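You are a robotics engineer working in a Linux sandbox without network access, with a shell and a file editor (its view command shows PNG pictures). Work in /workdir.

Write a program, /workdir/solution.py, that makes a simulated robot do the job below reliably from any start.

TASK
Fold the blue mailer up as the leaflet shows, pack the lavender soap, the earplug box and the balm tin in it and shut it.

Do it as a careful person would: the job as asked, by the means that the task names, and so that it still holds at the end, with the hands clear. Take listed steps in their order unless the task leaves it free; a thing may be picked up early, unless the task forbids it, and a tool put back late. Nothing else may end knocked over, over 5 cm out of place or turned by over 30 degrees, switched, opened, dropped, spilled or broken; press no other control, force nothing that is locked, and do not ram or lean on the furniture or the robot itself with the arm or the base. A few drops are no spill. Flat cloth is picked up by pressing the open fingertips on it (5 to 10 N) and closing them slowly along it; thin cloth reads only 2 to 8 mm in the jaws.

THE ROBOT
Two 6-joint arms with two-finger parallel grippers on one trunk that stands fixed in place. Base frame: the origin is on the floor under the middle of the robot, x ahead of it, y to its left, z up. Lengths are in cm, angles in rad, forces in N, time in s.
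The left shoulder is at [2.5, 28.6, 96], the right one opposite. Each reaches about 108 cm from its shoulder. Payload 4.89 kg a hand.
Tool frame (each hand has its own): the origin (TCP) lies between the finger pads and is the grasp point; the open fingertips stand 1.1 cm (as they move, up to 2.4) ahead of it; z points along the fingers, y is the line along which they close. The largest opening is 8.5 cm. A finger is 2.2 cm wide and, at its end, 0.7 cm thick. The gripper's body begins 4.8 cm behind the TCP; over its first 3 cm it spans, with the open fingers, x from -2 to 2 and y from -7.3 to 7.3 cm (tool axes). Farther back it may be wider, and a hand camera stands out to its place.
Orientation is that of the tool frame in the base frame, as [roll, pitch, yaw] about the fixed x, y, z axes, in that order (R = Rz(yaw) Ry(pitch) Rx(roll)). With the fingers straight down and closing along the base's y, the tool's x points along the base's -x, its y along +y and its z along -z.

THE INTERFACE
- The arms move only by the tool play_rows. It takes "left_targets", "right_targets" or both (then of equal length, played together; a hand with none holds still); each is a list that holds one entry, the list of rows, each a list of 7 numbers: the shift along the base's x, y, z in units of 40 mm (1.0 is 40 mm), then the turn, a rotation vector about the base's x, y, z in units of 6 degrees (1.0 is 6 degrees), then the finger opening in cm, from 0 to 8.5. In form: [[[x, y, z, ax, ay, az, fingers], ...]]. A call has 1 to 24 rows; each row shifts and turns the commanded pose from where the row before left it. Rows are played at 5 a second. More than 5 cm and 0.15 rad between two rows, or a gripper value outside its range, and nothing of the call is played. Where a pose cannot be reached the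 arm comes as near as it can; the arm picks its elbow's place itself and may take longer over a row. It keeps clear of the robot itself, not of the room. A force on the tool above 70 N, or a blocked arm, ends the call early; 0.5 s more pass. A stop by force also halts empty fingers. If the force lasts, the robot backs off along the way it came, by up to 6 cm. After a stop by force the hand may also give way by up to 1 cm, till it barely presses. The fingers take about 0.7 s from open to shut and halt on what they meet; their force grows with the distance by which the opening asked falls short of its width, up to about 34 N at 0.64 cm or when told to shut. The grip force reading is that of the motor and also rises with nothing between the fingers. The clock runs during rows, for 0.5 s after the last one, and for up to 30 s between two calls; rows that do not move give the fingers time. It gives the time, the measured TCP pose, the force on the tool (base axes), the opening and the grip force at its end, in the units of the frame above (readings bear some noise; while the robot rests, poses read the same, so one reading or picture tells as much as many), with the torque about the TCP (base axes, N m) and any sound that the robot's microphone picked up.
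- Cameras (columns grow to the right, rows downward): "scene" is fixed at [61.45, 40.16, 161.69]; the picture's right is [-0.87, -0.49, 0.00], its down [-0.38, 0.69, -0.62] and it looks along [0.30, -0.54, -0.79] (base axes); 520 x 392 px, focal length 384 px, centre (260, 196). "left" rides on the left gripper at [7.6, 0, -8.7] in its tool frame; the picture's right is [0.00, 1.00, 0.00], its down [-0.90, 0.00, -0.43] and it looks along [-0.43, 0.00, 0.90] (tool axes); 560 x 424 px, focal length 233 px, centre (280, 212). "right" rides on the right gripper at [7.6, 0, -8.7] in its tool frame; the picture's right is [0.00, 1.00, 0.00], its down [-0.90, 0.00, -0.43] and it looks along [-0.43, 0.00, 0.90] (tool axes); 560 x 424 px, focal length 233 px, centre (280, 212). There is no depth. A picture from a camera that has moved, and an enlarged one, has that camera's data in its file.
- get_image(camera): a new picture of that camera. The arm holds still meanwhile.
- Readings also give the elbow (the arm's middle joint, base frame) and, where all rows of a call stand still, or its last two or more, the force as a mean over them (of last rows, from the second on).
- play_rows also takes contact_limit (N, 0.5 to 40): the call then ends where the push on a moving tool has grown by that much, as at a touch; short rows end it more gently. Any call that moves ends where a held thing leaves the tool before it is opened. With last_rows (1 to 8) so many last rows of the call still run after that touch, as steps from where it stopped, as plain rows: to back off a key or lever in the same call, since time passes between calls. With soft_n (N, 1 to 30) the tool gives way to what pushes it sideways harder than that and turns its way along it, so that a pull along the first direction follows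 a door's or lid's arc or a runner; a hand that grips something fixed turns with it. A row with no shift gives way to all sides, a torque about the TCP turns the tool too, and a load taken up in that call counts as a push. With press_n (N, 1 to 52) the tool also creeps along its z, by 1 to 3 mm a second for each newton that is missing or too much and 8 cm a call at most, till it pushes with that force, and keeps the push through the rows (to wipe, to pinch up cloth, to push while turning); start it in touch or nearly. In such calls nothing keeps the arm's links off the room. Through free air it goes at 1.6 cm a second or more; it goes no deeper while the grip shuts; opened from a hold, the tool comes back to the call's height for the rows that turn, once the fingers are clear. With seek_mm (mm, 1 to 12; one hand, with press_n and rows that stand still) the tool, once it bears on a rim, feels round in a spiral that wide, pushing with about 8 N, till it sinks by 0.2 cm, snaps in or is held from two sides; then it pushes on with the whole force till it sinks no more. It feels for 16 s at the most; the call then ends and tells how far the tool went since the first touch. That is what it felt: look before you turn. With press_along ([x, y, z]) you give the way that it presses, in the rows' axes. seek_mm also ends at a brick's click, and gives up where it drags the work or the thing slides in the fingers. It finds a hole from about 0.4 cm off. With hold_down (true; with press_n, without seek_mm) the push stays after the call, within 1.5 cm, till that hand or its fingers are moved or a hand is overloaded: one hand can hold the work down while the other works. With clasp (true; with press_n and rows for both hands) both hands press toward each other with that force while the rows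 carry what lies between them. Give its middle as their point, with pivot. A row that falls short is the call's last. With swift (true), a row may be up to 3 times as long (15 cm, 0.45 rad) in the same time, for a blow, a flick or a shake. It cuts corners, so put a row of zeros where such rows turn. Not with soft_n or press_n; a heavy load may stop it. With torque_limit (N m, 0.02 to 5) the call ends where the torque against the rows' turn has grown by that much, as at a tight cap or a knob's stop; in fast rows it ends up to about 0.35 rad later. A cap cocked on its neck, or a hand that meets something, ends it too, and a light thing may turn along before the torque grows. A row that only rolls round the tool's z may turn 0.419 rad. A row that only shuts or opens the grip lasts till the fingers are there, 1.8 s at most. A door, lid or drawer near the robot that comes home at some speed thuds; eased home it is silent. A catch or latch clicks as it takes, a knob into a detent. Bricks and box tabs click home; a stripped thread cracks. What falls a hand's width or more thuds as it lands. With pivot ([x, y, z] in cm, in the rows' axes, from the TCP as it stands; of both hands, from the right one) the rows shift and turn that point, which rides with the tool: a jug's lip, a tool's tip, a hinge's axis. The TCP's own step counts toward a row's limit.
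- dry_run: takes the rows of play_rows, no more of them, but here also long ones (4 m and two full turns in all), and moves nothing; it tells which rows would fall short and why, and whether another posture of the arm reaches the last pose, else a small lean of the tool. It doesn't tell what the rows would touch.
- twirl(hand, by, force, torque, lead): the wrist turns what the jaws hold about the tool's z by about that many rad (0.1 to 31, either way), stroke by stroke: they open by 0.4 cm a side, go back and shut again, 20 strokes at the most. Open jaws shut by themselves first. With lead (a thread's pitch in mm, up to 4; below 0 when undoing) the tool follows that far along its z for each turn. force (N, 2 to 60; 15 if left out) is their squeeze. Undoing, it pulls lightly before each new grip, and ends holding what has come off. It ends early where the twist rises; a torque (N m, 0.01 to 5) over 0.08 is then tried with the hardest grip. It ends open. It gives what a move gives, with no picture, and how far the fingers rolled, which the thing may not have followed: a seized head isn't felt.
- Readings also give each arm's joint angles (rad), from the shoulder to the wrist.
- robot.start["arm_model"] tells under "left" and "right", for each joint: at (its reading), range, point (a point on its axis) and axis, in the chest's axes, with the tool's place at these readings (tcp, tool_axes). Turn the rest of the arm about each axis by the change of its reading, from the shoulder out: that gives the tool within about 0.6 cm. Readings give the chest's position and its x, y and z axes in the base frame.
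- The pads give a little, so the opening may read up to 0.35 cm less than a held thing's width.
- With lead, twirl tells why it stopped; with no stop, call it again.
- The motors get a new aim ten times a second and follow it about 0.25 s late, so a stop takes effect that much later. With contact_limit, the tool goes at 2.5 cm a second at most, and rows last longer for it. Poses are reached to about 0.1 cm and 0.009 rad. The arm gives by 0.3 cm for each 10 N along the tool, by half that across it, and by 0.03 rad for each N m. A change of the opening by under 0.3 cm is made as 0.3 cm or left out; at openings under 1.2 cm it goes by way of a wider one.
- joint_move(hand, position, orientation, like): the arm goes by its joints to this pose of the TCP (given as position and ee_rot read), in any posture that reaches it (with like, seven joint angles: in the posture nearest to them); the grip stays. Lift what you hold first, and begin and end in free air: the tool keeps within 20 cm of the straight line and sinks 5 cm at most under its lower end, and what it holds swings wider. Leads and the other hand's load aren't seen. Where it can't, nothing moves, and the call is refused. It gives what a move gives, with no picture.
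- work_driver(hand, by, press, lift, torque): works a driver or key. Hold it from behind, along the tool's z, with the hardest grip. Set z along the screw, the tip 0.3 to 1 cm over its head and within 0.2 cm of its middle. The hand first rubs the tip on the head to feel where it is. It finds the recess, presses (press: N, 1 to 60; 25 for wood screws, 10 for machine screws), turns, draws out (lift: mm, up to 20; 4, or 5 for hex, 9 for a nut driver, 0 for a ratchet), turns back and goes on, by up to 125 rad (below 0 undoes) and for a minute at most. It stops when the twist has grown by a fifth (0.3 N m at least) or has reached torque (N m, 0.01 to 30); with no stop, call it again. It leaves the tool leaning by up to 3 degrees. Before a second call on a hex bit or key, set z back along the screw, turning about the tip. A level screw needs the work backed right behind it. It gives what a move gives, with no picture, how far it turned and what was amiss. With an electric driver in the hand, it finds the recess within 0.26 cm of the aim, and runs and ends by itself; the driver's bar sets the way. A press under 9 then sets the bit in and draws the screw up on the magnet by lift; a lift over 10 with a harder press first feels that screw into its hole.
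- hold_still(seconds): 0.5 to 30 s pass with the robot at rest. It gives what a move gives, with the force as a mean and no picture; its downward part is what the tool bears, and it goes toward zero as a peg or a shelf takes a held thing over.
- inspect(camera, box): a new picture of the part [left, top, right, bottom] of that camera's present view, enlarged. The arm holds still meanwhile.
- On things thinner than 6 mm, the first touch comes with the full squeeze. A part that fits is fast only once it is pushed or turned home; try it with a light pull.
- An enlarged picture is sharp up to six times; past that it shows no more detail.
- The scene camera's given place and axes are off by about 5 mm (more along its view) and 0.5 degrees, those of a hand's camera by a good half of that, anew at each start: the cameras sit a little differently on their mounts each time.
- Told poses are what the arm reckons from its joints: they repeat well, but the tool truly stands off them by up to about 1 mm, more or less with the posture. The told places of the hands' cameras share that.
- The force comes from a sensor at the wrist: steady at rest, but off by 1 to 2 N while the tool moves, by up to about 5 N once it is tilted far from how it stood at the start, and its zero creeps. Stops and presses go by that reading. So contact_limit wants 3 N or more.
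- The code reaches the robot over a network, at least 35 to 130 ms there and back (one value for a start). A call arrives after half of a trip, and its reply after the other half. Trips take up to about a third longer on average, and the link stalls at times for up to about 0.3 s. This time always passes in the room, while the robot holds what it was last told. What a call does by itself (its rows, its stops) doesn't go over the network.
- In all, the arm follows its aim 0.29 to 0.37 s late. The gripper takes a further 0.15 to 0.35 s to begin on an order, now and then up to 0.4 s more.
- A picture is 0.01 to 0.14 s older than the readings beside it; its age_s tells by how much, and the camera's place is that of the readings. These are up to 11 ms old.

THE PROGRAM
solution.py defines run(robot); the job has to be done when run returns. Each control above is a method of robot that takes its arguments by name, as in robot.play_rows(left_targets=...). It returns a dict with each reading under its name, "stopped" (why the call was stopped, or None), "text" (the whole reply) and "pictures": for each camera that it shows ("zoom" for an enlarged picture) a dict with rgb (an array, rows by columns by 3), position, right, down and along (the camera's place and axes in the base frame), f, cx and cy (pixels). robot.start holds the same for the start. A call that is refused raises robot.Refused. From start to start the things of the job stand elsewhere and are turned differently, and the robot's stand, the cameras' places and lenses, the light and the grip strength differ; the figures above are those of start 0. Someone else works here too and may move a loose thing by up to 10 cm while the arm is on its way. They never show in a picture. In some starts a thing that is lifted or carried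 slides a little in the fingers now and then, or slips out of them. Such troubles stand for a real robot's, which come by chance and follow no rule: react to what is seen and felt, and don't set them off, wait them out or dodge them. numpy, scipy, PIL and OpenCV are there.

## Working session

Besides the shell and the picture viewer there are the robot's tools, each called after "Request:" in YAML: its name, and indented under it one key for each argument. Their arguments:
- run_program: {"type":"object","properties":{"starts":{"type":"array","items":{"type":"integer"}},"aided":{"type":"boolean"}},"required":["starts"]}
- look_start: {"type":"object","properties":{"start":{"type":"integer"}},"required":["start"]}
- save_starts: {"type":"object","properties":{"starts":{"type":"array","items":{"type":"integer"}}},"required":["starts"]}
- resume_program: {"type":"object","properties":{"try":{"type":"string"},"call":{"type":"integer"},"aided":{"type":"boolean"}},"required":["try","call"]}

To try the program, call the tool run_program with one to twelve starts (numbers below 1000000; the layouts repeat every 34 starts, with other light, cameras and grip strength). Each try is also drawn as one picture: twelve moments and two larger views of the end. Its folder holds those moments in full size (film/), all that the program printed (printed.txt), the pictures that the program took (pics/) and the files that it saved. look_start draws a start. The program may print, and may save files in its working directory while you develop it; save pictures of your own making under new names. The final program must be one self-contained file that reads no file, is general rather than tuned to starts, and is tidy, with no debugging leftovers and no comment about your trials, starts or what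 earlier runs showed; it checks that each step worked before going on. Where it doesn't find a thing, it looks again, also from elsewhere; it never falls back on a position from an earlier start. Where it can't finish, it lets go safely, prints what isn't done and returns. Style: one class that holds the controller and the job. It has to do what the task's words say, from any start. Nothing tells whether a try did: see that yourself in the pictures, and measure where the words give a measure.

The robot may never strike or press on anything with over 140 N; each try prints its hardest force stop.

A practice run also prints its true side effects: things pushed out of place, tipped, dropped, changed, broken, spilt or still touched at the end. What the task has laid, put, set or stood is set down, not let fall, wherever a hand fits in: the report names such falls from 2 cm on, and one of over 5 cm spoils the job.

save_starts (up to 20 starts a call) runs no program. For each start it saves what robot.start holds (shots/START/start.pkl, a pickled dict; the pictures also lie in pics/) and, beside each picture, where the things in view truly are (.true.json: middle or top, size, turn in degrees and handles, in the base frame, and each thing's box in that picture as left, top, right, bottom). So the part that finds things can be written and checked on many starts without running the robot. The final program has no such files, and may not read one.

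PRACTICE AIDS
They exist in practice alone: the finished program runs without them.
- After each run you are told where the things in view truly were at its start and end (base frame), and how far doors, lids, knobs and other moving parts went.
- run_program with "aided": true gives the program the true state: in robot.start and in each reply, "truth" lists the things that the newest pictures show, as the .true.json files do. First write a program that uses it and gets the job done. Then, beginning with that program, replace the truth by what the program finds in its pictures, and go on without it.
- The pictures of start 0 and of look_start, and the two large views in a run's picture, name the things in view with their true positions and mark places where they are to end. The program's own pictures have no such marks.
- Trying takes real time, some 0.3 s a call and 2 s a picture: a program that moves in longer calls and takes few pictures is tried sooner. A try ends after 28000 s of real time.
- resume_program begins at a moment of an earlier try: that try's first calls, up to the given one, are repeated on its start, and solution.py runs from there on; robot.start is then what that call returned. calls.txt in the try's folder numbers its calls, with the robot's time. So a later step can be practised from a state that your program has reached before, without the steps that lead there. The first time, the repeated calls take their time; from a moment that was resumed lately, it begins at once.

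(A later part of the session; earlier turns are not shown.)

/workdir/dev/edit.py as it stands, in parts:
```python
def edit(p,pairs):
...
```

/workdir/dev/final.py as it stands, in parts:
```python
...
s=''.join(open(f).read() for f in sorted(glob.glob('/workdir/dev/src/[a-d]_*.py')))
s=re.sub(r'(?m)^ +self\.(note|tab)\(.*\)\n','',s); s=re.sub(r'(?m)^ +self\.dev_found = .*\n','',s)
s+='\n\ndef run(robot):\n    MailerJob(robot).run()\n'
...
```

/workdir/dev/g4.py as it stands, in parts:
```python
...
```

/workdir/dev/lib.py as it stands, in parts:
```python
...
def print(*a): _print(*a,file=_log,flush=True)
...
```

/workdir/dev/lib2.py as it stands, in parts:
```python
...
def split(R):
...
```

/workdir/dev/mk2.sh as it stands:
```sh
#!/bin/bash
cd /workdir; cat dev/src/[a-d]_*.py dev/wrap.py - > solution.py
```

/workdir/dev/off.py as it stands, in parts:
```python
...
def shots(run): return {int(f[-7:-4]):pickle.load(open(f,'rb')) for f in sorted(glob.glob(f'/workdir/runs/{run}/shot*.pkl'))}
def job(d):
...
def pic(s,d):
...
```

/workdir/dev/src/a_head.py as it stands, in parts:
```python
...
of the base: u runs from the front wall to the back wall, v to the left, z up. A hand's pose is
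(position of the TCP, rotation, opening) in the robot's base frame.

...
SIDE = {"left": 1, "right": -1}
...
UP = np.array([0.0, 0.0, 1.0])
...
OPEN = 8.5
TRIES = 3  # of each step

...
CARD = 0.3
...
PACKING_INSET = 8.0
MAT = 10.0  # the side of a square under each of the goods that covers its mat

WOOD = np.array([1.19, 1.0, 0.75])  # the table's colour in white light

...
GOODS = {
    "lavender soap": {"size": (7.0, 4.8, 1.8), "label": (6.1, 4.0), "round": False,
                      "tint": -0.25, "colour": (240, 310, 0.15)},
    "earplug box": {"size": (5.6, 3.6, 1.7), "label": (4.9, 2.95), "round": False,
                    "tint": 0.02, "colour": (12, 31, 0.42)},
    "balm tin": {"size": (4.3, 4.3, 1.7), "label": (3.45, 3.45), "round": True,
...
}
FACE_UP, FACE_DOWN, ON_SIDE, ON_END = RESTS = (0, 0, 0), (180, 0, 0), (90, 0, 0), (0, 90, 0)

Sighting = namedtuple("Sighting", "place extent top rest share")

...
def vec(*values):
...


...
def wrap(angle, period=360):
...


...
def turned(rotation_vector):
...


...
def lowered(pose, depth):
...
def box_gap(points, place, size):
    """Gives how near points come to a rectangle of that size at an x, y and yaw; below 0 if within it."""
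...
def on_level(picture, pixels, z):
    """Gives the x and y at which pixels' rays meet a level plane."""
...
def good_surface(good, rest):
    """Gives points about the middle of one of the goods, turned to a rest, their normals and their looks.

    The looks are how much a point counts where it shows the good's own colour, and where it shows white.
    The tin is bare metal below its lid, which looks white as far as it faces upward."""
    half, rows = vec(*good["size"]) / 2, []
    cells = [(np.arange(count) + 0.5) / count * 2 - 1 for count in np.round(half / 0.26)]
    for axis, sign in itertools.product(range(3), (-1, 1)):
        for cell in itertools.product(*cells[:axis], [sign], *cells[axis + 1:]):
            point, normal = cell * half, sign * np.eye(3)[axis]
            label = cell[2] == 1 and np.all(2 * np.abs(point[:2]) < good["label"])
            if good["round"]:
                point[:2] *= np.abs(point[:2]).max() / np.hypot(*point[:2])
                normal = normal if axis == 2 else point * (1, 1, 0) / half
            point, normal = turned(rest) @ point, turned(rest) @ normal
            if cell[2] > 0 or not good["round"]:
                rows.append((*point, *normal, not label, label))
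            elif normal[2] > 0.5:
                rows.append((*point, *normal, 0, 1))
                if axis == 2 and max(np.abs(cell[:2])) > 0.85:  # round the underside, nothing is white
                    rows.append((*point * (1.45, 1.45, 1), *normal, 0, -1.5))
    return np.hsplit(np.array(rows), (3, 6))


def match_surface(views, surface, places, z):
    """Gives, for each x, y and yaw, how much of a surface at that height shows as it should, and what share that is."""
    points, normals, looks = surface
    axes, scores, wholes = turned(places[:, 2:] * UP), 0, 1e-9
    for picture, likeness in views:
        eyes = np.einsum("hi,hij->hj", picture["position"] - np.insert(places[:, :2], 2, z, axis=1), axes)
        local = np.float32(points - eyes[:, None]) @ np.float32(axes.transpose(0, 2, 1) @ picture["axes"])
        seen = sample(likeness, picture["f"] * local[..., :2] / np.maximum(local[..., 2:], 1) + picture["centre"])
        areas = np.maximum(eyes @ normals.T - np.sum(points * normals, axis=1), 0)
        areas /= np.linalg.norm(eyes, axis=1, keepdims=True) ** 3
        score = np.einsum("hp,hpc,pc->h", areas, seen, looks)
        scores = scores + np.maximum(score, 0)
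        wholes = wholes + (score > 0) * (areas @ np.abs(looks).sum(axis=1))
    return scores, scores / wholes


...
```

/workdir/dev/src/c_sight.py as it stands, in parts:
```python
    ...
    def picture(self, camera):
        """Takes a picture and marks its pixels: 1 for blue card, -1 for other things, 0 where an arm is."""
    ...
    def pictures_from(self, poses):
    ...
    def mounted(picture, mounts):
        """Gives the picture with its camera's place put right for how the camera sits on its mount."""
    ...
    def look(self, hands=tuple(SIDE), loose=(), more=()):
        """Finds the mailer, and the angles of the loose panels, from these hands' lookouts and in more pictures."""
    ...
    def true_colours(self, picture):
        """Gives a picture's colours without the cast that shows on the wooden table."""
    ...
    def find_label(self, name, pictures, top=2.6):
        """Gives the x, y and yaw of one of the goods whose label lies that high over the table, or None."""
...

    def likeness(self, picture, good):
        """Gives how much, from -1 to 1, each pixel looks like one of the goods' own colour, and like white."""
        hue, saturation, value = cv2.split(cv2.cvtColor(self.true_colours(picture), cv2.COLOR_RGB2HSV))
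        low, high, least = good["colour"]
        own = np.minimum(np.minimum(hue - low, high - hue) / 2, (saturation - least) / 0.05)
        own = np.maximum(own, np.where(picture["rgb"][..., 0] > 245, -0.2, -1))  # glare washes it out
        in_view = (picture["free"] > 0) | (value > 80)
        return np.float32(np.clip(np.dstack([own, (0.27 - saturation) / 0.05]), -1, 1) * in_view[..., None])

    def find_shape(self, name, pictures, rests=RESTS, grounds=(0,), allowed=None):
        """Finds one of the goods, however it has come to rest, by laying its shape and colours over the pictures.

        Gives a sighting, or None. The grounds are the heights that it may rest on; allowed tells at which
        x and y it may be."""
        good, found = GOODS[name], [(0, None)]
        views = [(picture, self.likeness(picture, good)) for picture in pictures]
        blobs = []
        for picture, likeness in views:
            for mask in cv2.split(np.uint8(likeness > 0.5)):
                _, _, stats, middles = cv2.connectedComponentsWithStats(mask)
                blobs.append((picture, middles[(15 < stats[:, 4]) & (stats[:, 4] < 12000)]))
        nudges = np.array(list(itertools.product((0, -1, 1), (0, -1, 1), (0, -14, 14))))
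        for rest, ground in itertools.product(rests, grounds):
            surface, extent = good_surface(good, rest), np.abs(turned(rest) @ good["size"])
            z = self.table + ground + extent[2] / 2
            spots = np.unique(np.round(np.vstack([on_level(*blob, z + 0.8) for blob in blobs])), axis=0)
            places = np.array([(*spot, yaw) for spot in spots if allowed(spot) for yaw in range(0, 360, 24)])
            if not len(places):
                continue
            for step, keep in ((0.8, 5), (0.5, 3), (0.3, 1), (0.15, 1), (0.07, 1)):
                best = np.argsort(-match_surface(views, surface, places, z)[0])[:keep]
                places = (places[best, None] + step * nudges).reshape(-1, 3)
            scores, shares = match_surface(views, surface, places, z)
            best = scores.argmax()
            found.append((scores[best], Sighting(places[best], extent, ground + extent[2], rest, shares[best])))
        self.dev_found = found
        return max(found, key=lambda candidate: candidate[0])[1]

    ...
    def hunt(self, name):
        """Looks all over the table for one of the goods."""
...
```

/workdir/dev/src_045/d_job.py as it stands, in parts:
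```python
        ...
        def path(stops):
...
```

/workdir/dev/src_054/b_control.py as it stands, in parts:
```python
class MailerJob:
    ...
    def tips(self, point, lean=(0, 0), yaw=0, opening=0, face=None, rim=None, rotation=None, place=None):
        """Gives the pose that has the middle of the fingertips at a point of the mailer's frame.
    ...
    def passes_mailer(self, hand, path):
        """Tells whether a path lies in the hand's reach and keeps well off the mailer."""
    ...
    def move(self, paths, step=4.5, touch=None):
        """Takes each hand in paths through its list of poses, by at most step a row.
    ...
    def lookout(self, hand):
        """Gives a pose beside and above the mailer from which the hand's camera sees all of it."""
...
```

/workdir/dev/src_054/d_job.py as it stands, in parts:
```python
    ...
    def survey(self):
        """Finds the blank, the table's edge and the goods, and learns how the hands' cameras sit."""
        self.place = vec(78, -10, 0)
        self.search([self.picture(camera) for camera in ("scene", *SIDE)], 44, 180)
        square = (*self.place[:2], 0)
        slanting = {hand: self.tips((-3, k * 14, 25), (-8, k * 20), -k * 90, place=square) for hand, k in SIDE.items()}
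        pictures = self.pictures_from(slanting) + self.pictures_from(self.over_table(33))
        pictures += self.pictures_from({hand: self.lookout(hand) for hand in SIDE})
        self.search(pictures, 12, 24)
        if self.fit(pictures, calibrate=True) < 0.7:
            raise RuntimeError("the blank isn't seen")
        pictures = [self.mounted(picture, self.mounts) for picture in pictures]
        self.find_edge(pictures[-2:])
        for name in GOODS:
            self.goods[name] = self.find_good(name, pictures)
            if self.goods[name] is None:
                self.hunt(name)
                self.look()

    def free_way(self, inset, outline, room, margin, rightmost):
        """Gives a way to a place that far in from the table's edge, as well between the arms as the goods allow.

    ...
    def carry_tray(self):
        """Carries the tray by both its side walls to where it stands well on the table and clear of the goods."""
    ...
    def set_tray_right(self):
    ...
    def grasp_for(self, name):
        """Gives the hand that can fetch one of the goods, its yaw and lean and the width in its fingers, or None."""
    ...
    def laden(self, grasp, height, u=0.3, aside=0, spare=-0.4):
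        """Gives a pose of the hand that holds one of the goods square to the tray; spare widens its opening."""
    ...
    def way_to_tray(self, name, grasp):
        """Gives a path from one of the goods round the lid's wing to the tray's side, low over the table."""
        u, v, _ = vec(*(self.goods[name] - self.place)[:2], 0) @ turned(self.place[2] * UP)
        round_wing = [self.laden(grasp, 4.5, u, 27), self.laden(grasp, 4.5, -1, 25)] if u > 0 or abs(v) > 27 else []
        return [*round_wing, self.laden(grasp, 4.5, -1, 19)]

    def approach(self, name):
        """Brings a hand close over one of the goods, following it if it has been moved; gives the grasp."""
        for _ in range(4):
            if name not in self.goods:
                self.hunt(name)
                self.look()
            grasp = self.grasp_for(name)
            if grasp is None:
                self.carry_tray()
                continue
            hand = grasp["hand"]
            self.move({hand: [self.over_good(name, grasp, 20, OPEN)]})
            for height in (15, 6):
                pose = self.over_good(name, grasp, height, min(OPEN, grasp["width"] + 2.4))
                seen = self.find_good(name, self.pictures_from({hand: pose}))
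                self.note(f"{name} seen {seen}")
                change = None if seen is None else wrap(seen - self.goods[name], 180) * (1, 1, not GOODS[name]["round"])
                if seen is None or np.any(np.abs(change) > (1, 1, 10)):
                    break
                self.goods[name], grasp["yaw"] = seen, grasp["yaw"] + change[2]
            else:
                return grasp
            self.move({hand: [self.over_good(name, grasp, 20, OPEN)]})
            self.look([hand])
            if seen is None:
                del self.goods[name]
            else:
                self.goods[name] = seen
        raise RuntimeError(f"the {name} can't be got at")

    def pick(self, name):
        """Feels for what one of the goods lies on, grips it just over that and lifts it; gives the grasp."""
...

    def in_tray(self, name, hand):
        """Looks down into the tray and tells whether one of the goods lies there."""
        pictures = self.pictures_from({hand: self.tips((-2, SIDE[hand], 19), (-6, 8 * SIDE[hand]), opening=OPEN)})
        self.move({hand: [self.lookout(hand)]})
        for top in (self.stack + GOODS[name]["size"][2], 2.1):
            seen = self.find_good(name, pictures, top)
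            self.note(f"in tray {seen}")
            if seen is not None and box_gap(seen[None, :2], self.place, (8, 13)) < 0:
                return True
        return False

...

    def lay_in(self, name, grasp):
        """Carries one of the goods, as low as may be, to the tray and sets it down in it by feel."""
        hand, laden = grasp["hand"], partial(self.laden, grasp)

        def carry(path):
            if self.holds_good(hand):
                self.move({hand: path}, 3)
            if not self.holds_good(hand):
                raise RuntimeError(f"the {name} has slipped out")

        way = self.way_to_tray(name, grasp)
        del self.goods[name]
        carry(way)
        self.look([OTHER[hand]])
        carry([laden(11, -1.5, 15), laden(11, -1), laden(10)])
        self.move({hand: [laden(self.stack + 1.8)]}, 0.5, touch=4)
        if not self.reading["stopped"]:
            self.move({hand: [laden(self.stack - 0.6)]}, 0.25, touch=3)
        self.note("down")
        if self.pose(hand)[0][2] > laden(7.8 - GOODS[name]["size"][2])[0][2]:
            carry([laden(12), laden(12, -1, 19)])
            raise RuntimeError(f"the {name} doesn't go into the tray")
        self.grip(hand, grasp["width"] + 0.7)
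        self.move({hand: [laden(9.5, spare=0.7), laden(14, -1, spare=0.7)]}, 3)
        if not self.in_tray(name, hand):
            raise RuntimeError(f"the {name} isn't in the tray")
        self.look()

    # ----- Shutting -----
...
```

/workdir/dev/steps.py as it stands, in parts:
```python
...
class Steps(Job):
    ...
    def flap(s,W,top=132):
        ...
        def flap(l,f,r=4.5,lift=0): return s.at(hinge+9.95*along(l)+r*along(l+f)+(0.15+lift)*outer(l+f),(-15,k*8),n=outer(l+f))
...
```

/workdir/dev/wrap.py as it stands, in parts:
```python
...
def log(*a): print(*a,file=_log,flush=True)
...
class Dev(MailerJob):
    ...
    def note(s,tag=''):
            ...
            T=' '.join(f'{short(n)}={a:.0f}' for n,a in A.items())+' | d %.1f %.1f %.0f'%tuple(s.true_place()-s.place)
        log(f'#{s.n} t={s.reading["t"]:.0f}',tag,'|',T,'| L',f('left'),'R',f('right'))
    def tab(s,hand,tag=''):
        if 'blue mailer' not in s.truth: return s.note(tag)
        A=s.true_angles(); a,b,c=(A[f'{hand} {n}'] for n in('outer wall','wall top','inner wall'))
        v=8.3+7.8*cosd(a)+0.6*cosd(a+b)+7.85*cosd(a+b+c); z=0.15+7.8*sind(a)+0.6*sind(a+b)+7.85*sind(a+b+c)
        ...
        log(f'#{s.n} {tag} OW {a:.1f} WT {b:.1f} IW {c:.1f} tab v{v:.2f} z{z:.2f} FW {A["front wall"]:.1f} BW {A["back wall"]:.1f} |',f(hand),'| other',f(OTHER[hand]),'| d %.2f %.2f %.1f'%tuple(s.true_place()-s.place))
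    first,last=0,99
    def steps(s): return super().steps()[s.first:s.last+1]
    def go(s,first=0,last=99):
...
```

View /workdir/view/a.png

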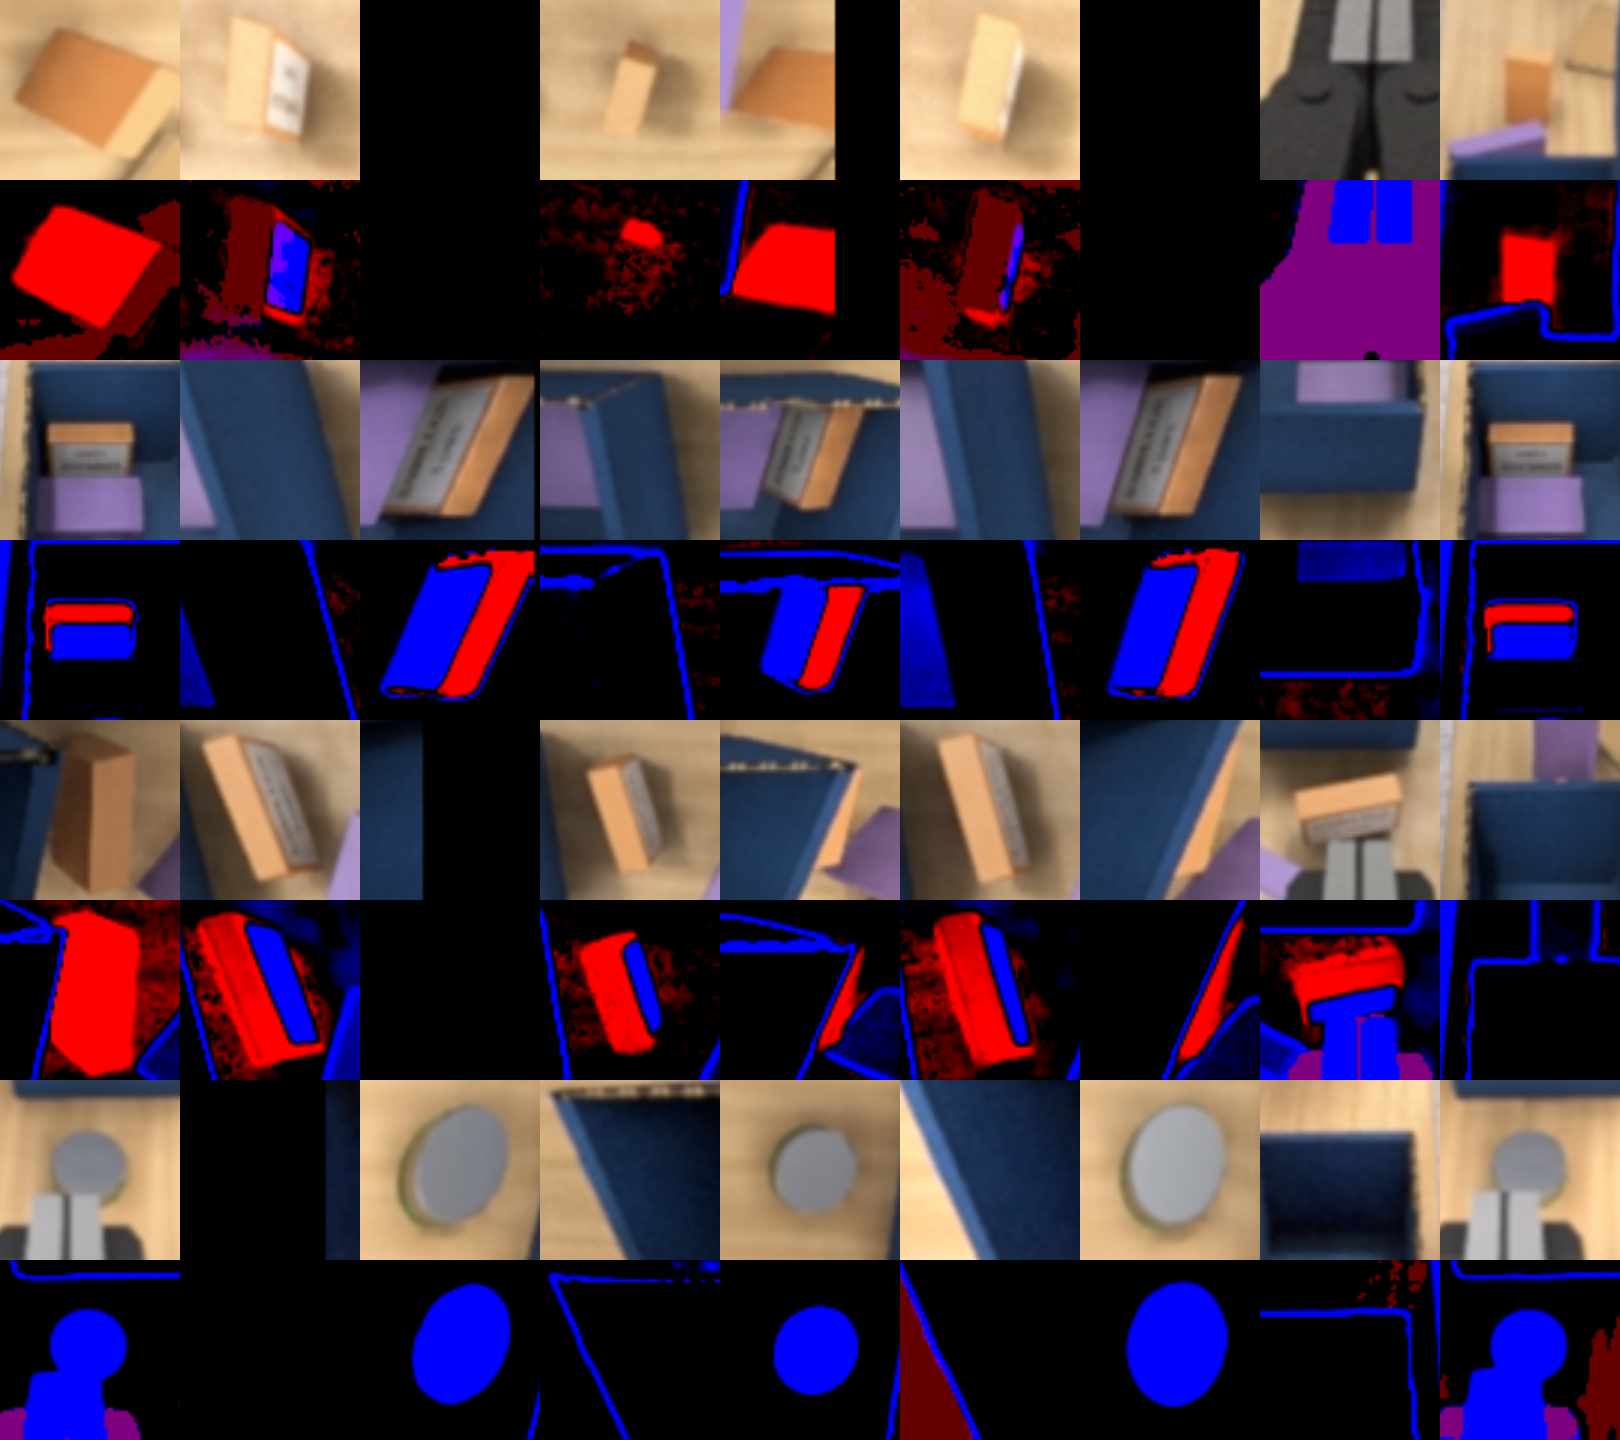

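```bash
cd /workdir; python3 - <<'EOF'
import sys; sys.path.insert(0,'dev')
from edit import edit
edit('a_head.py',[
('''    The looks are how much a point counts where it shows the good's own colour, and where it shows white.
    The tin is bare metal below its lid, which looks white as far as it faces upward."""''',
'''    A point's looks tell whether it has the good's own colour, is white, or is anything but white. The tin
    is bare metal below its lid, which looks white as far as it faces upward."""'''),
('not label, label))','not label, label, 0))'),
('*normal, 0, 1))','*normal, 0, 1, 0))'),
('''                if axis == 2 and max(np.abs(cell[:2])) > 0.85:  # round the underside, nothing is white
                    rows.append((*point * (1.45, 1.45, 1), *normal, 0, -1.5))''','''                if axis == 2 and max(np.abs(cell[:2])) > 0.85:
                    rows.append((*point * (1.45, 1.45, 1), *normal, 0, 0, 4))'''),
('''        score = np.einsum("hp,hpc,pc->h", areas, seen, looks)
        scores = scores + np.maximum(score, 0)
        wholes = wholes + (score > 0) * (areas @ np.abs(looks).sum(axis=1))
''','''        evidence = areas * np.sum(seen * looks, axis=2)
        scores, wholes = scores + evidence.sum(axis=1), wholes + np.abs(evidence).sum(axis=1)
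'''),
])
s=open('dev/src/c_sight.py').read()
a=s.index('    def likeness('); b=s.index('    def find_shape(')
s=s[:a]+'''    def likeness(self, picture, good):
        """Gives how much, from -1 to 1, each pixel speaks for each of the three looks of one of the goods."""
        hue, saturation, value = cv2.split(cv2.cvtColor(self.true_colours(picture), cv2.COLOR_RGB2HSV))
        low, high, least = good["colour"]
        own = np.minimum(np.minimum(hue - low, high - hue) / 2, (saturation - least) / 0.05)
        own = np.maximum(own, np.where(picture["rgb"][..., 0] > 245, -0.1, -1))  # glare washes it out
        white = (0.27 - saturation) / 0.05
        likeness = np.clip(np.dstack([own, white, np.minimum(-white, 0)]), -1, 1)
        likeness[(picture["card"] > 0) & (saturation > 0.4) & (hue < 235)] *= 0.15  # the card may hide it
        likeness[(picture["free"] == 0) & (saturation < 0.27) | (picture["free"] == 0) & (value < 80)] = 0
        return np.float32(likeness)

'''+s[b:]
s=s.replace('for mask in cv2.split(np.uint8(likeness > 0.5)):','for mask in cv2.split(np.uint8(likeness > 0.5))[:2]:')
s=s.replace('((0.8, 5), (0.5, 3), (0.3, 1), (0.15, 1), (0.07, 1))','((1.2, 30), (0.7, 10), (0.4, 5), (0.25, 2), (0.15, 1), (0.07, 1))')
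open('dev/src/c_sight.py','w').write(s)
EOF
echo 'def run(robot): Dev(robot).go()' | dev/mk2.sh; python3 dev/g4.py 055 057 058 059
```

```text
055_start232 lavender soap dn sc0.149 sh0.68 e-0.1,-0.2,1 ; end sc0.098 sh0.60 e0.2,1.2,83 ; side sc0.081 sh0.51 e-0.2,0.3,-16 1.5s | label [2.1 3.3]
055_start232 earplug box up sc0.025 sh0.29 e0.1,-5.1,-88 ; end sc0.004 sh0.06 e0.0,-6.0,-88 ; side sc-0.004 sh-0.05 e-0.8,-7.2,-2 1.2s | label None
055_start232 balm tin dn sc0.097 sh0.82 e0.0,-0.1,47 ; side sc0.015 sh0.24 e-0.5,17.3,-12 ; end sc0.015 sh0.24 e-0.5,17.3,78 0.6s | label None
057_start236 lavender soap dn sc0.208 sh0.85 e0.2,0.2,1 ; side sc0.135 sh0.65 e0.1,-0.4,2 ; up sc0.075 sh0.46 e0.1,-4.8,-1 1.4s | label None
057_start236 earplug box side sc0.029 sh0.32 e-0.4,0.3,0 ; up sc0.010 sh0.40 e25.4,-56.3,-85 ; end sc-0.001 sh-0.06 e23.2,-53.5,-21 1.0s | label None
057_start236 balm tin dn sc0.061 sh0.59 e-0.1,-0.2,16 ; end sc0.023 sh0.75 e-7.1,-36.7,-10 ; side sc0.015 sh0.43 e-7.3,-36.2,67 0.5s | label None
058_start232 lavender soap side sc0.095 sh0.67 e-0.1,-0.1,0 ; end sc0.053 sh0.37 e0.6,0.5,85 ; up sc-0.004 sh-0.03 e-0.1,-0.4,-4 1.2s | label None
058_start232 earplug box end sc0.016 sh0.37 e-0.1,0.1,-2 ; side sc-0.014 sh-0.99 e35.9,20.4,-51 ; up sc-0.020 sh-1.00 e37.6,20.8,-50 1.0s | label None
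058_start232 balm tin end sc0.052 sh0.69 e-0.0,0.2,78 ; side sc0.052 sh0.69 e-0.0,0.2,-12 ; dn sc0.007 sh0.08 e-1.9,26.1,-44 0.5s | label None
059_start236 lavender soap end sc0.106 sh0.74 e0.1,-0.1,2 ; side sc0.043 sh0.26 e-0.1,-0.2,-87 ; up sc0.031 sh0.33 e-10.7,-60.7,29 1.2s | label None
059_start236 earplug box side sc0.057 sh0.50 e0.1,0.0,-1 ; dn sc0.024 sh0.22 e0.7,-1.7,3 ; end sc0.020 sh0.22 e0.7,-1.0,-89 0.9s | label None
059_start236 balm tin side sc0.059 sh0.82 e-0.1,-0.0,-7 ; end sc0.058 sh0.82 e-0.1,-0.0,84 ; up sc0.013 sh0.62 e25.5,-29.7,32 0.5s | label None
```

```bash
cd /workdir; cat > dev/g3.py <<'EOF'
import sys,time; sys.path.insert(0,'/workdir/dev')
from off import *
RN={FACE_UP:'up',FACE_DOWN:'dn',ON_SIDE:'side',ON_END:'end'}
def show(s,t,n):
    F=sorted([f for f in s.dev_found if f[1] is not None],key=lambda f:-f[0])
    if not F: return 'none'
    sc,f=F[0]; e=f.place[:2]-t['centre'][:2]
    other=max([c for c,g in F if g.rest!=f.rest or np.linalg.norm(g.place[:2]-f.place[:2])>3]+[0])
    return '%s%s t%.1f sh%.2f e%.1f,%.0f m%.1f'%('' if f.rest==FACE_UP and np.hypot(*e)<0.6 else '!!',RN[f.rest],f.top,f.share,np.hypot(*e),0 if n=='balm tin' else wrap(f.place[2]-t['yaw'],180),other/sc)
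runs=[r for r in sorted(os.listdir('/workdir/runs')) if r[:3] in sys.argv[1:]]
for run in runs:
    D=shots(run); ks=[k for k in D if 4<k<14 and D[k]['camera']!='scene'][:6]; last=D[[k for k in D if k>13][0]]
    s=job(last); s.edge=s.edge or 57; P=[s.mounted(pic(job(D[k]),D[k]),last['mounts']) for k in ks]; out=[]
    al=lambda p: s.edge+1.5<p[0]<s.edge+45 and abs(p[1]+10)<65
    for n in GOODS:
        s.find_shape(n,P,grounds=(0,0.9),allowed=al); out.append(show(s,last['truth'][n],n))
    print(run[4:],' | '.join(out),flush=True)
EOF
(python3 dev/g3.py 041 042 045 > /tmp/a.txt 2>&1 &  python3 dev/g3.py 049 050 053 037 > /tmp/b.txt 2>&1; wait); cat /tmp/a.txt /tmp/b.txt
```

```text
start11 up t2.7 sh0.72 e0.1,-0 m0.1 | up t2.6 sh0.91 e0.5,-0 m0.5 | !!dn t2.6 sh0.90 e0.0,0 m0.8
start15 up t2.7 sh0.87 e0.1,-1 m0.1 | up t2.6 sh0.77 e0.3,-0 m0.1 | !!dn t2.6 sh0.87 e0.0,0 m0.5
start29 up t2.7 sh0.70 e0.2,0 m0.1 | up t2.6 sh0.92 e0.6,1 m0.9 | !!dn t2.6 sh0.92 e0.1,0 m0.8
start7 up t2.7 sh0.75 e0.1,-1 m0.2 | up t2.6 sh0.86 e0.5,-0 m0.3 | !!dn t2.6 sh0.24 e55.5,0 m1.0
start0 up t2.7 sh0.85 e0.1,-1 m0.0 | !!up t1.7 sh0.35 e0.8,-2 m0.4 | !!dn t2.6 sh0.18 e67.7,0 m0.6
start25 up t2.7 sh0.85 e0.2,0 m0.3 | !!up t2.6 sh0.47 e9.1,-0 m0.2 | !!end t4.3 sh0.67 e59.1,0 m1.0
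start3 up t2.7 sh0.91 e0.1,0 m0.0 | up t2.6 sh0.55 e0.3,0 m0.0 | !!dn t2.6 sh0.86 e0.0,0 m0.6
start45 up t2.7 sh0.84 e0.2,-0 m0.1 | !!dn t2.6 sh0.89 e3.7,-1 m0.8 | !!dn t2.6 sh0.63 e0.1,0 m0.7
start63 up t2.7 sh0.71 e0.2,1 m0.1 | up t2.6 sh0.86 e0.4,1 m0.3 | !!dn t2.6 sh0.93 e0.0,0 m0.7
start9 up t2.7 sh0.80 e0.1,-0 m0.0 | up t2.6 sh0.59 e0.6,-2 m0.0 | !!dn t2.6 sh0.80 e0.0,0 m0.5
start212 up t2.7 sh0.82 e0.1,0 m0.2 | up t1.7 sh0.80 e0.5,1 m0.1 | !!dn t2.6 sh0.68 e0.3,0 m0.5
start216 up t2.7 sh0.81 e0.1,1 m0.0 | up t2.6 sh0.48 e0.6,-1 m0.0 | !!dn t2.6 sh0.87 e0.1,0 m0.6
start217 up t2.7 sh0.93 e0.1,-0 m0.1 | up t2.6 sh0.86 e0.4,-0 m0.1 | !!dn t2.6 sh0.86 e0.1,0 m0.7
start218 up t2.7 sh0.82 e0.1,0 m0.1 | up t2.6 sh0.90 e0.4,1 m0.6 | !!dn t2.6 sh0.75 e0.1,0 m0.8
start220 up t2.7 sh0.76 e0.2,0 m0.3 | up t2.6 sh0.83 e0.6,1 m0.4 | !!dn t2.6 sh0.71 e0.1,0 m0.6
start221 up t2.7 sh0.76 e0.1,0 m0.0 | up t2.6 sh0.68 e0.3,1 m0.3 | !!dn t2.6 sh0.85 e0.1,0 m0.6
start10 up t2.7 sh0.95 e0.1,0 m0.1 | up t2.6 sh0.74 e0.4,1 m0.3 | !!dn t2.6 sh0.77 e0.1,0 m0.7
start11 up t2.7 sh0.70 e0.0,-0 m0.1 | up t2.6 sh0.92 e0.4,-0 m0.5 | !!dn t2.6 sh0.89 e0.0,0 m0.8
start23 up t2.7 sh0.91 e0.1,1 m0.2 | up t2.6 sh0.62 e0.6,0 m0.3 | !!dn t2.6 sh0.90 e0.1,0 m0.6
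start29 up t2.7 sh0.71 e0.2,-1 m0.1 | up t2.6 sh0.92 e0.6,-1 m0.9 | !!dn t2.6 sh0.91 e0.1,0 m0.9
start33 up t2.7 sh0.43 e0.2,0 m0.4 | up t2.6 sh0.85 e0.6,1 m0.6 | !!dn t2.6 sh0.71 e0.2,0 m0.5
start7 up t2.7 sh0.73 e0.0,-1 m0.1 | up t2.6 sh0.85 e0.5,3 m0.3 | !!end t4.3 sh0.59 e55.4,0 m1.0
start222 up t2.7 sh0.91 e0.2,-1 m0.1 | up t2.6 sh0.86 e0.6,2 m0.1 | up t2.6 sh0.82 e0.0,0 m0.9
start223 up t2.7 sh0.82 e0.1,0 m0.1 | up t2.6 sh0.77 e0.5,-2 m0.2 | !!dn t2.6 sh0.85 e0.0,0 m0.5
start226 up t2.7 sh0.87 e0.1,-1 m0.1 | up t2.6 sh0.86 e0.6,0 m0.1 | !!dn t2.6 sh0.76 e0.0,0 m0.5
start228 up t2.7 sh0.85 e0.1,0 m0.1 | !!up t2.6 sh0.86 e0.6,-2 m0.6 | !!dn t2.6 sh0.71 e0.1,0 m0.7
start230 up t2.7 sh0.58 e0.3,1 m0.3 | up t2.6 sh0.87 e0.4,0 m0.1 | !!dn t2.6 sh0.78 e0.0,0 m0.5
start231 up t2.7 sh0.73 e0.2,0 m0.2 | up t2.6 sh0.91 e0.5,1 m0.2 | !!dn t2.6 sh0.36 e61.7,0 m0.9
start239 up t2.7 sh0.85 e0.1,0 m0.2 | !!dn t2.6 sh0.82 e3.9,-1 m0.9 | !!dn t2.6 sh0.66 e0.2,0 m0.8
start240 up t2.7 sh0.79 e0.1,-0 m0.0 | !!dn t1.7 sh0.73 e68.8,61 m1.0 | !!dn t2.6 sh0.93 e0.1,0 m0.6
start243 up t2.7 sh0.82 e0.0,-1 m0.2 | up t2.6 sh0.95 e0.5,-0 m1.0 | !!dn t2.6 sh0.83 e0.0,0 m0.6
start244 up t2.7 sh0.80 e0.2,0 m0.1 | !!up t2.6 sh0.65 e0.6,3 m0.1 | !!dn t2.6 sh0.90 e0.1,0 m0.6
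start232 up t2.7 sh0.85 e0.1,-0 m0.2 | !!up t2.6 sh0.92 e0.7,-2 m0.6 | !!dn t2.6 sh0.86 e0.0,0 m0.6
start236 up t2.7 sh0.82 e0.1,-1 m0.2 | up t2.6 sh0.89 e0.4,-1 m0.0 | up t2.6 sh0.54 e0.4,0 m0.8
start363 up t2.7 sh0.92 e0.0,2 m0.2 | up t2.6 sh0.73 e0.3,7 m0.5 | !!dn t2.6 sh0.90 e0.1,0 m0.5
```

```bash
cd /workdir; python3 - <<'EOF'
import sys; sys.path.insert(0,'dev')
from edit import edit
edit('a_head.py',[
('TRIES = 3  # of each step','TRIES = 4  # of each step'),
('''FACE_UP, FACE_DOWN, ON_SIDE, ON_END = RESTS = (0, 0, 0), (180, 0, 0), (90, 0, 0), (0, 90, 0)
''','''RESTS = (0, 0, 0), (180, 0, 0), (90, 0, 0), (0, 90, 0)  # turns to lie face up or down, or to stand on a side or an end
'''),
('Sighting = namedtuple("Sighting", "place extent top rest share")','Sighting = namedtuple("Sighting", "place extent top")  # its x, y and yaw, its size as it rests, its top\'s height'),
('''MAT = 10.0  # the side of a square under each of the goods that covers its mat
''','''MAT = 10.0  # the side of a square under each of the goods that covers its mat
MAT_HEIGHT = 0.9
'''),
])
s=open('dev/src/c_sight.py').read()
a=s.index('    def find_shape(')
s=s[:a]+'''    def find_shape(self, name, pictures, grounds, around, reach):
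        """Finds one of the goods, however it has come to rest, by laying its shape and colours over the pictures.

        It is sought on grounds of these heights, within reach of a place. Gives a sighting, or None."""
        def plausible(spot):
            others = [np.linalg.norm(spot - place[:2]) for other, place in self.goods.items() if other != name]
            return spot[0] > self.edge + 1.5 and np.linalg.norm(spot - around[:2]) < reach and min([9, *others]) > 3.5

        good, found, blobs = GOODS[name], [(0, None)], []
        views = [(picture, self.likeness(picture, good)) for picture in pictures]
        for picture, likeness in views:
            for mask in cv2.split(np.uint8(likeness > 0.5))[:2]:
                _, _, stats, middles = cv2.connectedComponentsWithStats(mask)
                blobs.append((picture, middles[(15 < stats[:, 4]) & (stats[:, 4] < 12000)]))
        nudges = np.array(list(itertools.product((0, -1, 1), (0, -1, 1), (0, -14, 14))))
        for rest, ground in itertools.product(RESTS, grounds):
            surface, extent = good_surface(good, rest), np.abs(turned(rest) @ good["size"])
            z = self.table + ground + extent[2] / 2
            spots = np.unique(np.round(np.vstack([on_level(*blob, z + 0.8) for blob in blobs])), axis=0)
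            places = np.array([(*spot, yaw) for spot in spots if plausible(spot) for yaw in range(0, 360, 24)])
            if not len(places):
                continue
            for step, keep in ((1.2, 30), (0.7, 10), (0.4, 5), (0.25, 2), (0.15, 1), (0.07, 1)):
                best = np.argsort(-match_surface(views, surface, places, z)[0])[:keep]
                places = (places[best, None] + step * nudges).reshape(-1, 3)
            scores, shares = match_surface(views, surface, places, z)
            best = scores.argmax()
            self.note_shape(rest, scores[best], shares[best], places[best], ground)
            if shares[best] > 0.28:
                found.append((scores[best], Sighting(places[best], extent, ground + extent[2])))
        return max(found, key=lambda candidate: candidate[0])[1]

    def find_good(self, name, pictures, around, reach):
        """Gives the x, y and yaw of one of the goods that lies flat on the table or on its mat, or None."""
        label = self.find_label(name, pictures)
        if label is not None:
            return label
        shape = self.find_shape(name, pictures, (0, MAT_HEIGHT), around, reach)
        return shape.place if shape and shape.top < 3 else None

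    def over_table(self, aside, x=78):
        """Gives poses from which the hands look straight down on the table, that far to the mailer's sides."""
        place = x, self.place[1], 0
        return {hand: self.tips((0, k * aside, 28), (-3, k * 5), place=place) for hand, k in SIDE.items()}

    def table_pictures(self):
        """Looks all over the table, and then at the mailer."""
        views = (33, 78), (45, 82), (45, 66), (24, 66), (24, 78)
        pictures = [picture for view in views for picture in self.pictures_from(self.over_table(*view))]
        self.look()
        return pictures

    def tray_pictures(self, hand):
        pictures = self.pictures_from({hand: self.tips((-2, SIDE[hand], 19), (-6, 8 * SIDE[hand]), opening=OPEN)})
        return pictures + self.pictures_from({hand: self.lookout(hand)})
'''
open('dev/src/c_sight.py','w').write(s)
edit('d_job.py',[
('''        for name in GOODS:
            self.goods[name] = self.find_good(name, pictures)
            if self.goods[name] is None:
                self.hunt(name)
                self.look()
''','''        for name in GOODS:
            seen = self.find_label(name, pictures)
            if seen is None:
                seen = self.find_good(name, self.table_pictures(), self.place, 55)
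            if seen is None:
                raise RuntimeError(f"the {name} isn't seen")
            self.goods[name] = seen
'''),
('''            if name not in self.goods:
                self.hunt(name)
                self.look()
            grasp = self.grasp_for(name)
''','''            grasp = self.grasp_for(name)
'''),
('''                seen = self.find_good(name, self.pictures_from({hand: pose}))
''','''                seen = self.find_good(name, self.pictures_from({hand: pose}), self.goods[name], 12)
'''),
('''            if seen is None:
                del self.goods[name]
            else:
                self.goods[name] = seen
        raise RuntimeError(f"the {name} can't be got at")
''','''            if seen is None:
                del self.goods[name]
                raise RuntimeError(f"the {name} isn't where it was")
            self.goods[name] = seen
        raise RuntimeError(f"the {name} can't be got at")
'''),
('''            self.move({hand: [laden(self.stack - 0.6)]}, 0.25, touch=3)''','''            self.move({hand: [laden(CARD - 0.6)]}, 0.25, touch=3)'''),
('''        if not self.in_tray(name, hand):
            raise RuntimeError(f"the {name} isn't in the tray")
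        self.look()
''','''        if not self.shows_stowed(name, self.tray_pictures(hand)):
            raise RuntimeError(f"the {name} isn't seen in its place in the tray")
        self.look()
'''),
])
s=open('dev/src/d_job.py').read()
a=s.index('    def in_tray('); b=s.index('    def lay_in(')
s=s[:a]+'''    def in_tray_frame(self, place):
        return vec(*(place - self.place)[:2], 0) @ turned(self.place[2] * UP)

    def is_over_tray(self, place):
        return box_gap(place[None, :2], self.place, (10.6, 17.4)) < 0

    def is_stowed(self, seen):
        """Tells whether a sighting lies in the tray, out of the way of the lid, the wings and the flap."""
        u, v, _ = self.in_tray_frame(seen.place)
        half = np.abs(turned((seen.place[2] - self.place[2]) * UP)) @ seen.extent / 2
        half = seen.extent / 2 if seen.extent[0] == seen.extent[1] else half
        return -4.4 + half[0] < u < 5 and abs(v) + half[1] < 6.8 and seen.top < 7.4

    def shows_stowed(self, name, pictures):
        size = vec(*GOODS[name]["size"])
        for top in (self.stack + size[2], CARD + size[2]):
            place = self.find_label(name, pictures[:1], top)
            self.note(f"in tray {place}")
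            if place is not None and self.is_stowed(Sighting(place, size, top)):
                return True
        return False

    def stroke(self, hand, path):
        """Lowers shut fingers from a path's first pose to its second, or onto what is under them, and draws them on."""
        above, start, end = path
        self.move({hand: [above]}, 3)
        self.move({hand: [start]}, 0.4, touch=4)
        depth = start[0][2] - self.aim[hand][0][2] + 0.15
        self.note(f"stroke depth {depth:.1f}")
        self.move({hand: [lowered(start, depth), lowered(end, depth)]}, 0.5, touch=14)
        self.note("stroked")
        self.move({hand: [lowered(self.aim[hand], -3), above, self.lookout(hand)]}, 3)

    def draw_to_middle(self, seen):
        """Draws one of the goods that has fallen into the tray off its walls, with a fingertip on its top."""
        u, v, _ = self.in_tray_frame(seen.place)
        hand = "right" if v > 0 else "left"
        lean = -8, -np.clip(4.5 * v, -25, 25)
        self.stroke(hand, [self.tips(point, lean) for point in
                           ((u - 1.5, 0.6 * v, 15), (u, v, seen.top - 2), (0.5, 0.4 * v, seen.top - 2))])

    def tip_over(self, name, seen):
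        """Pushes one of the goods that has come to stand on edge over, or first takes the tray out of the way."""
        x, y, yaw = seen.place
        thin = turned(yaw * UP)[:, np.argmin(seen.extent)]
        hand = "left" if y > self.place[1] else "right"
        for way, lean in itertools.product(sorted((thin, -thin), key=lambda way: -way[0]), (10, 25, 40)):
            path = [self.tips(along * way + height * UP, (-10, SIDE[hand] * lean), place=(x, y, 0))
                    for along, height in ((-3.2, 14), (-3.2, seen.top - 1), (2, seen.top - 1))]
            fallen = seen.place + (1 + seen.top) * way
            if fallen[0] > self.edge and not self.is_over_tray(fallen) and self.passes_mailer(hand, path):
                self.stroke(hand, path)
                return
        self.goods[name] = seen.place
        self.carry_tray()
        del self.goods[name]

    def recover(self, name):
        """Finds one of the goods that has got away, and sees to it that it lies flat on the table or is stowed."""
        for _ in range(5):
            pictures = self.tray_pictures("left")
            if self.shows_stowed(name, pictures):
                return
            pictures += self.table_pictures()
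            label = self.find_label(name, pictures[2:])
            shape = self.find_shape(name, pictures, {0, self.stack, 7.9}, self.place, 30)
            self.note(f"label {label} shape {shape}")
            if label is not None and not self.is_over_tray(label):
                if not (shape and shape.top > 3 and np.linalg.norm((label - shape.place)[:2]) < 10):
                    self.goods[name] = label
                    return
            if shape is None:
                raise RuntimeError(f"the {name} isn't seen")
            if self.is_stowed(shape):
                return
            if self.is_over_tray(shape.place):
                self.draw_to_middle(shape)
            elif shape.top > 3:
                self.tip_over(name, shape)
            else:
                self.goods[name] = shape.place
                return
        raise RuntimeError(f"the {name} can't be set right")

    def pack(self, name):
        """Lays one of the goods in the middle of the tray, on those before it: the hand fits in nowhere else."""
        self.set_tray_right()
        if name not in self.goods:
            self.recover(name)
        if name in self.goods:
            self.lay_in(name, self.pick(name))
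        self.stack += GOODS[name]["size"][2]

'''+s[b:]
s=s.replace('''        u, v, _ = vec(*(self.goods[name] - self.place)[:2], 0) @ turned(self.place[2] * UP)
''','''        u, v, _ = self.in_tray_frame(self.goods[name])
''')
open('dev/src/d_job.py','w').write(s)
s=open('dev/final.py').read().replace('(note|tab)','(note|tab|note_shape)'); open('dev/final.py','w').write(s)
s=open('dev/wrap.py').read().replace('    first,last=0,99\n','''    shapes=[]
    def note_shape(s,rest,score,share,place,ground):
        s.shapes=s.shapes+[(score,share,RESTS.index(rest),ground,place)]
    def find_shape(s,name,*a,**k):
        s.shapes=[]; r=super().find_shape(name,*a,**k)
        s.said=' ; '.join('%s g%.1f sc%.3f sh%.2f uv %.1f %.1f y%.0f'%(('up','dn','side','end')[r],g,sc,sh,*s.in_tray_frame(p)[:2],p[2]) for sc,sh,r,g,p in sorted(s.shapes,key=lambda f:-f[0])[:3])
        log('   shape',name,s.said); return r
    first,last=0,99
'''); open('dev/wrap.py','w').write(s)
EOF
echo 'def run(robot): Dev(robot).go()' | dev/mk2.sh
cat > dev/g4.py <<'EOF'
import sys,time; sys.path.insert(0,'/workdir/dev')
from off import *
for run in [r for r in sorted(os.listdir('/workdir/runs')) if r[:3] in sys.argv[1:]]:
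    D=shots(run); ks=list(D); last=D[ks[-1]]; s=job(last); s.goods={}
    tray=[k for k in ks if np.linalg.norm(vec(*D[k]['shot']['position'][:2])-s.place[:2]-(-10,0))<7][-1]
    P=[s.mounted(pic(job(D[k]),D[k]),last['mounts']) for k in [tray]+ks[-8:-1]]
    for n,st in zip(GOODS,(0.3,2.1,3.8)):
        t0=time.time(); r=s.find_shape(n,P,{0,st,7.9},s.place,30)
        print(run[:3],n[-4:],s.said,'%.1fs'%(time.time()-t0),r and s.is_stowed(r),flush=True)
EOF
cat > dev/g8.py <<'EOF'
"""false matches in the tray for goods that aren't there; is_stowed on the real ones"""
import sys,time; sys.path.insert(0,'/workdir/dev')
from off import *
for run in [r for r in sorted(os.listdir('/workdir/runs')) if r[:3] in sys.argv[1:]]:
    D=shots(run); ks=list(D)
    T=[k for k in ks if k>100 and np.linalg.norm(vec(*D[k]['shot']['position'][:2])-D[k]['place'][:2]-(-10,0))<7 and D[k]['shot']['position'][2]<106 and D[k]['angles']['flap']<5][:3]
    for k,have,want,st in zip(T,GOODS,list(GOODS)[1:]+[None],(0.3,2.1,3.8)):
        s=job(D[k]); s.stack=st; i=ks.index(k); P=[pic(job(D[j]),D[j]) for j in ks[i:i+3]]
        ok=s.shows_stowed(have,P); s.said=''
        if want: s.find_shape(want,P,{0,st+1.75,7.9},s.place,9)
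        print(run[4:],have[-4:],ok,'| false',s.said.split(';')[0],flush=True)
EOF
(python3 dev/g4.py 055 057 058 059 > /tmp/a.txt 2>&1 &  python3 dev/g8.py 049 > /tmp/b.txt 2>&1; wait); cat /tmp/a.txt /tmp/b.txt
```

```text
055 soap dn g0.0 sc0.184 sh0.50 uv -1.8 13.0 y199 ; dn g0.3 sc0.181 sh0.49 uv -1.9 13.1 y21 ; side g0.0 sc0.108 sh0.39 uv -1.6 13.2 y21 8.6s False
055  box up g7.9 sc0.211 sh0.59 uv -1.1 8.0 y181 ; up g2.1 sc0.023 sh0.16 uv -2.0 3.2 y362 ; side g7.9 sc0.020 sh0.09 uv -1.4 6.1 y181 7.4s False
055  tin dn g0.0 sc0.149 sh0.81 uv -0.9 -13.7 y129 ; dn g7.9 sc0.095 sh0.27 uv -1.1 7.8 y270 ; end g7.9 sc0.050 sh0.32 uv -1.3 7.7 y81 2.1s False
057 soap dn g0.3 sc0.346 sh0.84 uv -1.3 1.9 y178 ; dn g0.0 sc0.321 sh0.80 uv -1.3 1.7 y0 ; side g0.0 sc0.181 sh0.63 uv -1.5 1.8 y171 4.3s False
057  box side g0.0 sc0.047 sh0.29 uv -1.2 6.7 y-2 ; side g2.1 sc0.005 sh0.04 uv -0.8 7.5 y179 ; end g0.0 sc-0.011 sh-0.08 uv -1.1 6.3 y269 3.1s False
057  tin dn g0.0 sc0.082 sh0.58 uv -0.3 -3.3 y82 ; side g0.0 sc0.005 sh0.05 uv 0.2 -3.3 y154 ; end g0.0 sc0.005 sh0.05 uv 0.2 -3.3 y64 1.5s True
058 soap side g0.3 sc0.175 sh0.69 uv -2.5 14.3 y200 ; side g0.0 sc0.171 sh0.70 uv -2.3 14.4 y204 ; end g0.0 sc0.092 sh0.37 uv -1.8 15.0 y104 4.4s False
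058  box end g0.0 sc0.055 sh0.65 uv 0.1 23.5 y74 ; end g2.1 sc0.009 sh0.10 uv 0.3 23.5 y76 ; side g0.0 sc0.008 sh0.07 uv -0.2 23.5 y166 3.1s False
058  tin end g0.0 sc0.076 sh0.72 uv -2.1 -12.8 y247 ; side g0.0 sc0.076 sh0.72 uv -2.1 -12.8 y337 ; dn g0.0 sc0.005 sh0.03 uv -3.9 13.0 y332 1.7s False
059 soap end g0.3 sc0.183 sh0.80 uv 1.5 19.5 y64 ; end g0.0 sc0.178 sh0.77 uv 1.5 19.5 y64 ; side g0.3 sc0.079 sh0.31 uv 1.0 19.7 y149 4.5s False
059  box side g0.0 sc0.132 sh0.66 uv -1.2 13.4 y191 ; dn g2.1 sc0.082 sh0.34 uv -1.0 12.7 y16 ; side g2.1 sc0.070 sh0.30 uv -1.2 14.1 y192 3.2s False
059  tin end g0.0 sc0.074 sh0.81 uv -1.9 -20.3 y311 ; side g0.0 sc0.074 sh0.80 uv -1.9 -20.3 y41 ; end g3.8 sc0.014 sh0.29 uv -4.5 2.7 y359 1.6s False
start222 soap True | false up g0.0 sc0.019 sh0.14 uv 0.2 -0.4 y340 
start222  box True | false dn g3.9 sc0.041 sh0.26 uv -0.6 0.4 y165 
start222  tin True | false 
start223 soap True | false up g0.0 sc0.044 sh0.38 uv 0.0 -0.3 y177 
start223  box True | false dn g7.9 sc0.027 sh0.21 uv -2.4 -0.3 y274 
start223  tin True | false 
start226 soap True | false up g0.0 sc0.028 sh0.23 uv -1.6 0.2 y-1 
start226  box True | false dn g7.9 sc0.036 sh0.30 uv -2.0 -0.2 y-17 
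start226  tin True | false 
start228 soap True | false up g0.0 sc0.044 sh0.41 uv 0.6 -0.4 y0 
start228  box True | false dn g7.9 sc0.045 sh0.40 uv -1.8 0.8 y294 
start228  tin True | false 
start230 soap True | false up g7.9 sc0.020 sh0.13 uv -2.7 0.4 y179 
start230  box True | false dn g7.9 sc0.042 sh0.36 uv -1.9 0.8 y201 
start230  tin True | false 
start231 soap True | false up g7.9 sc0.020 sh0.13 uv -2.7 0.4 y182 
start231  box True | false dn g3.9 sc0.032 sh0.21 uv -0.4 0.2 y36 
start231  tin True | false 
```

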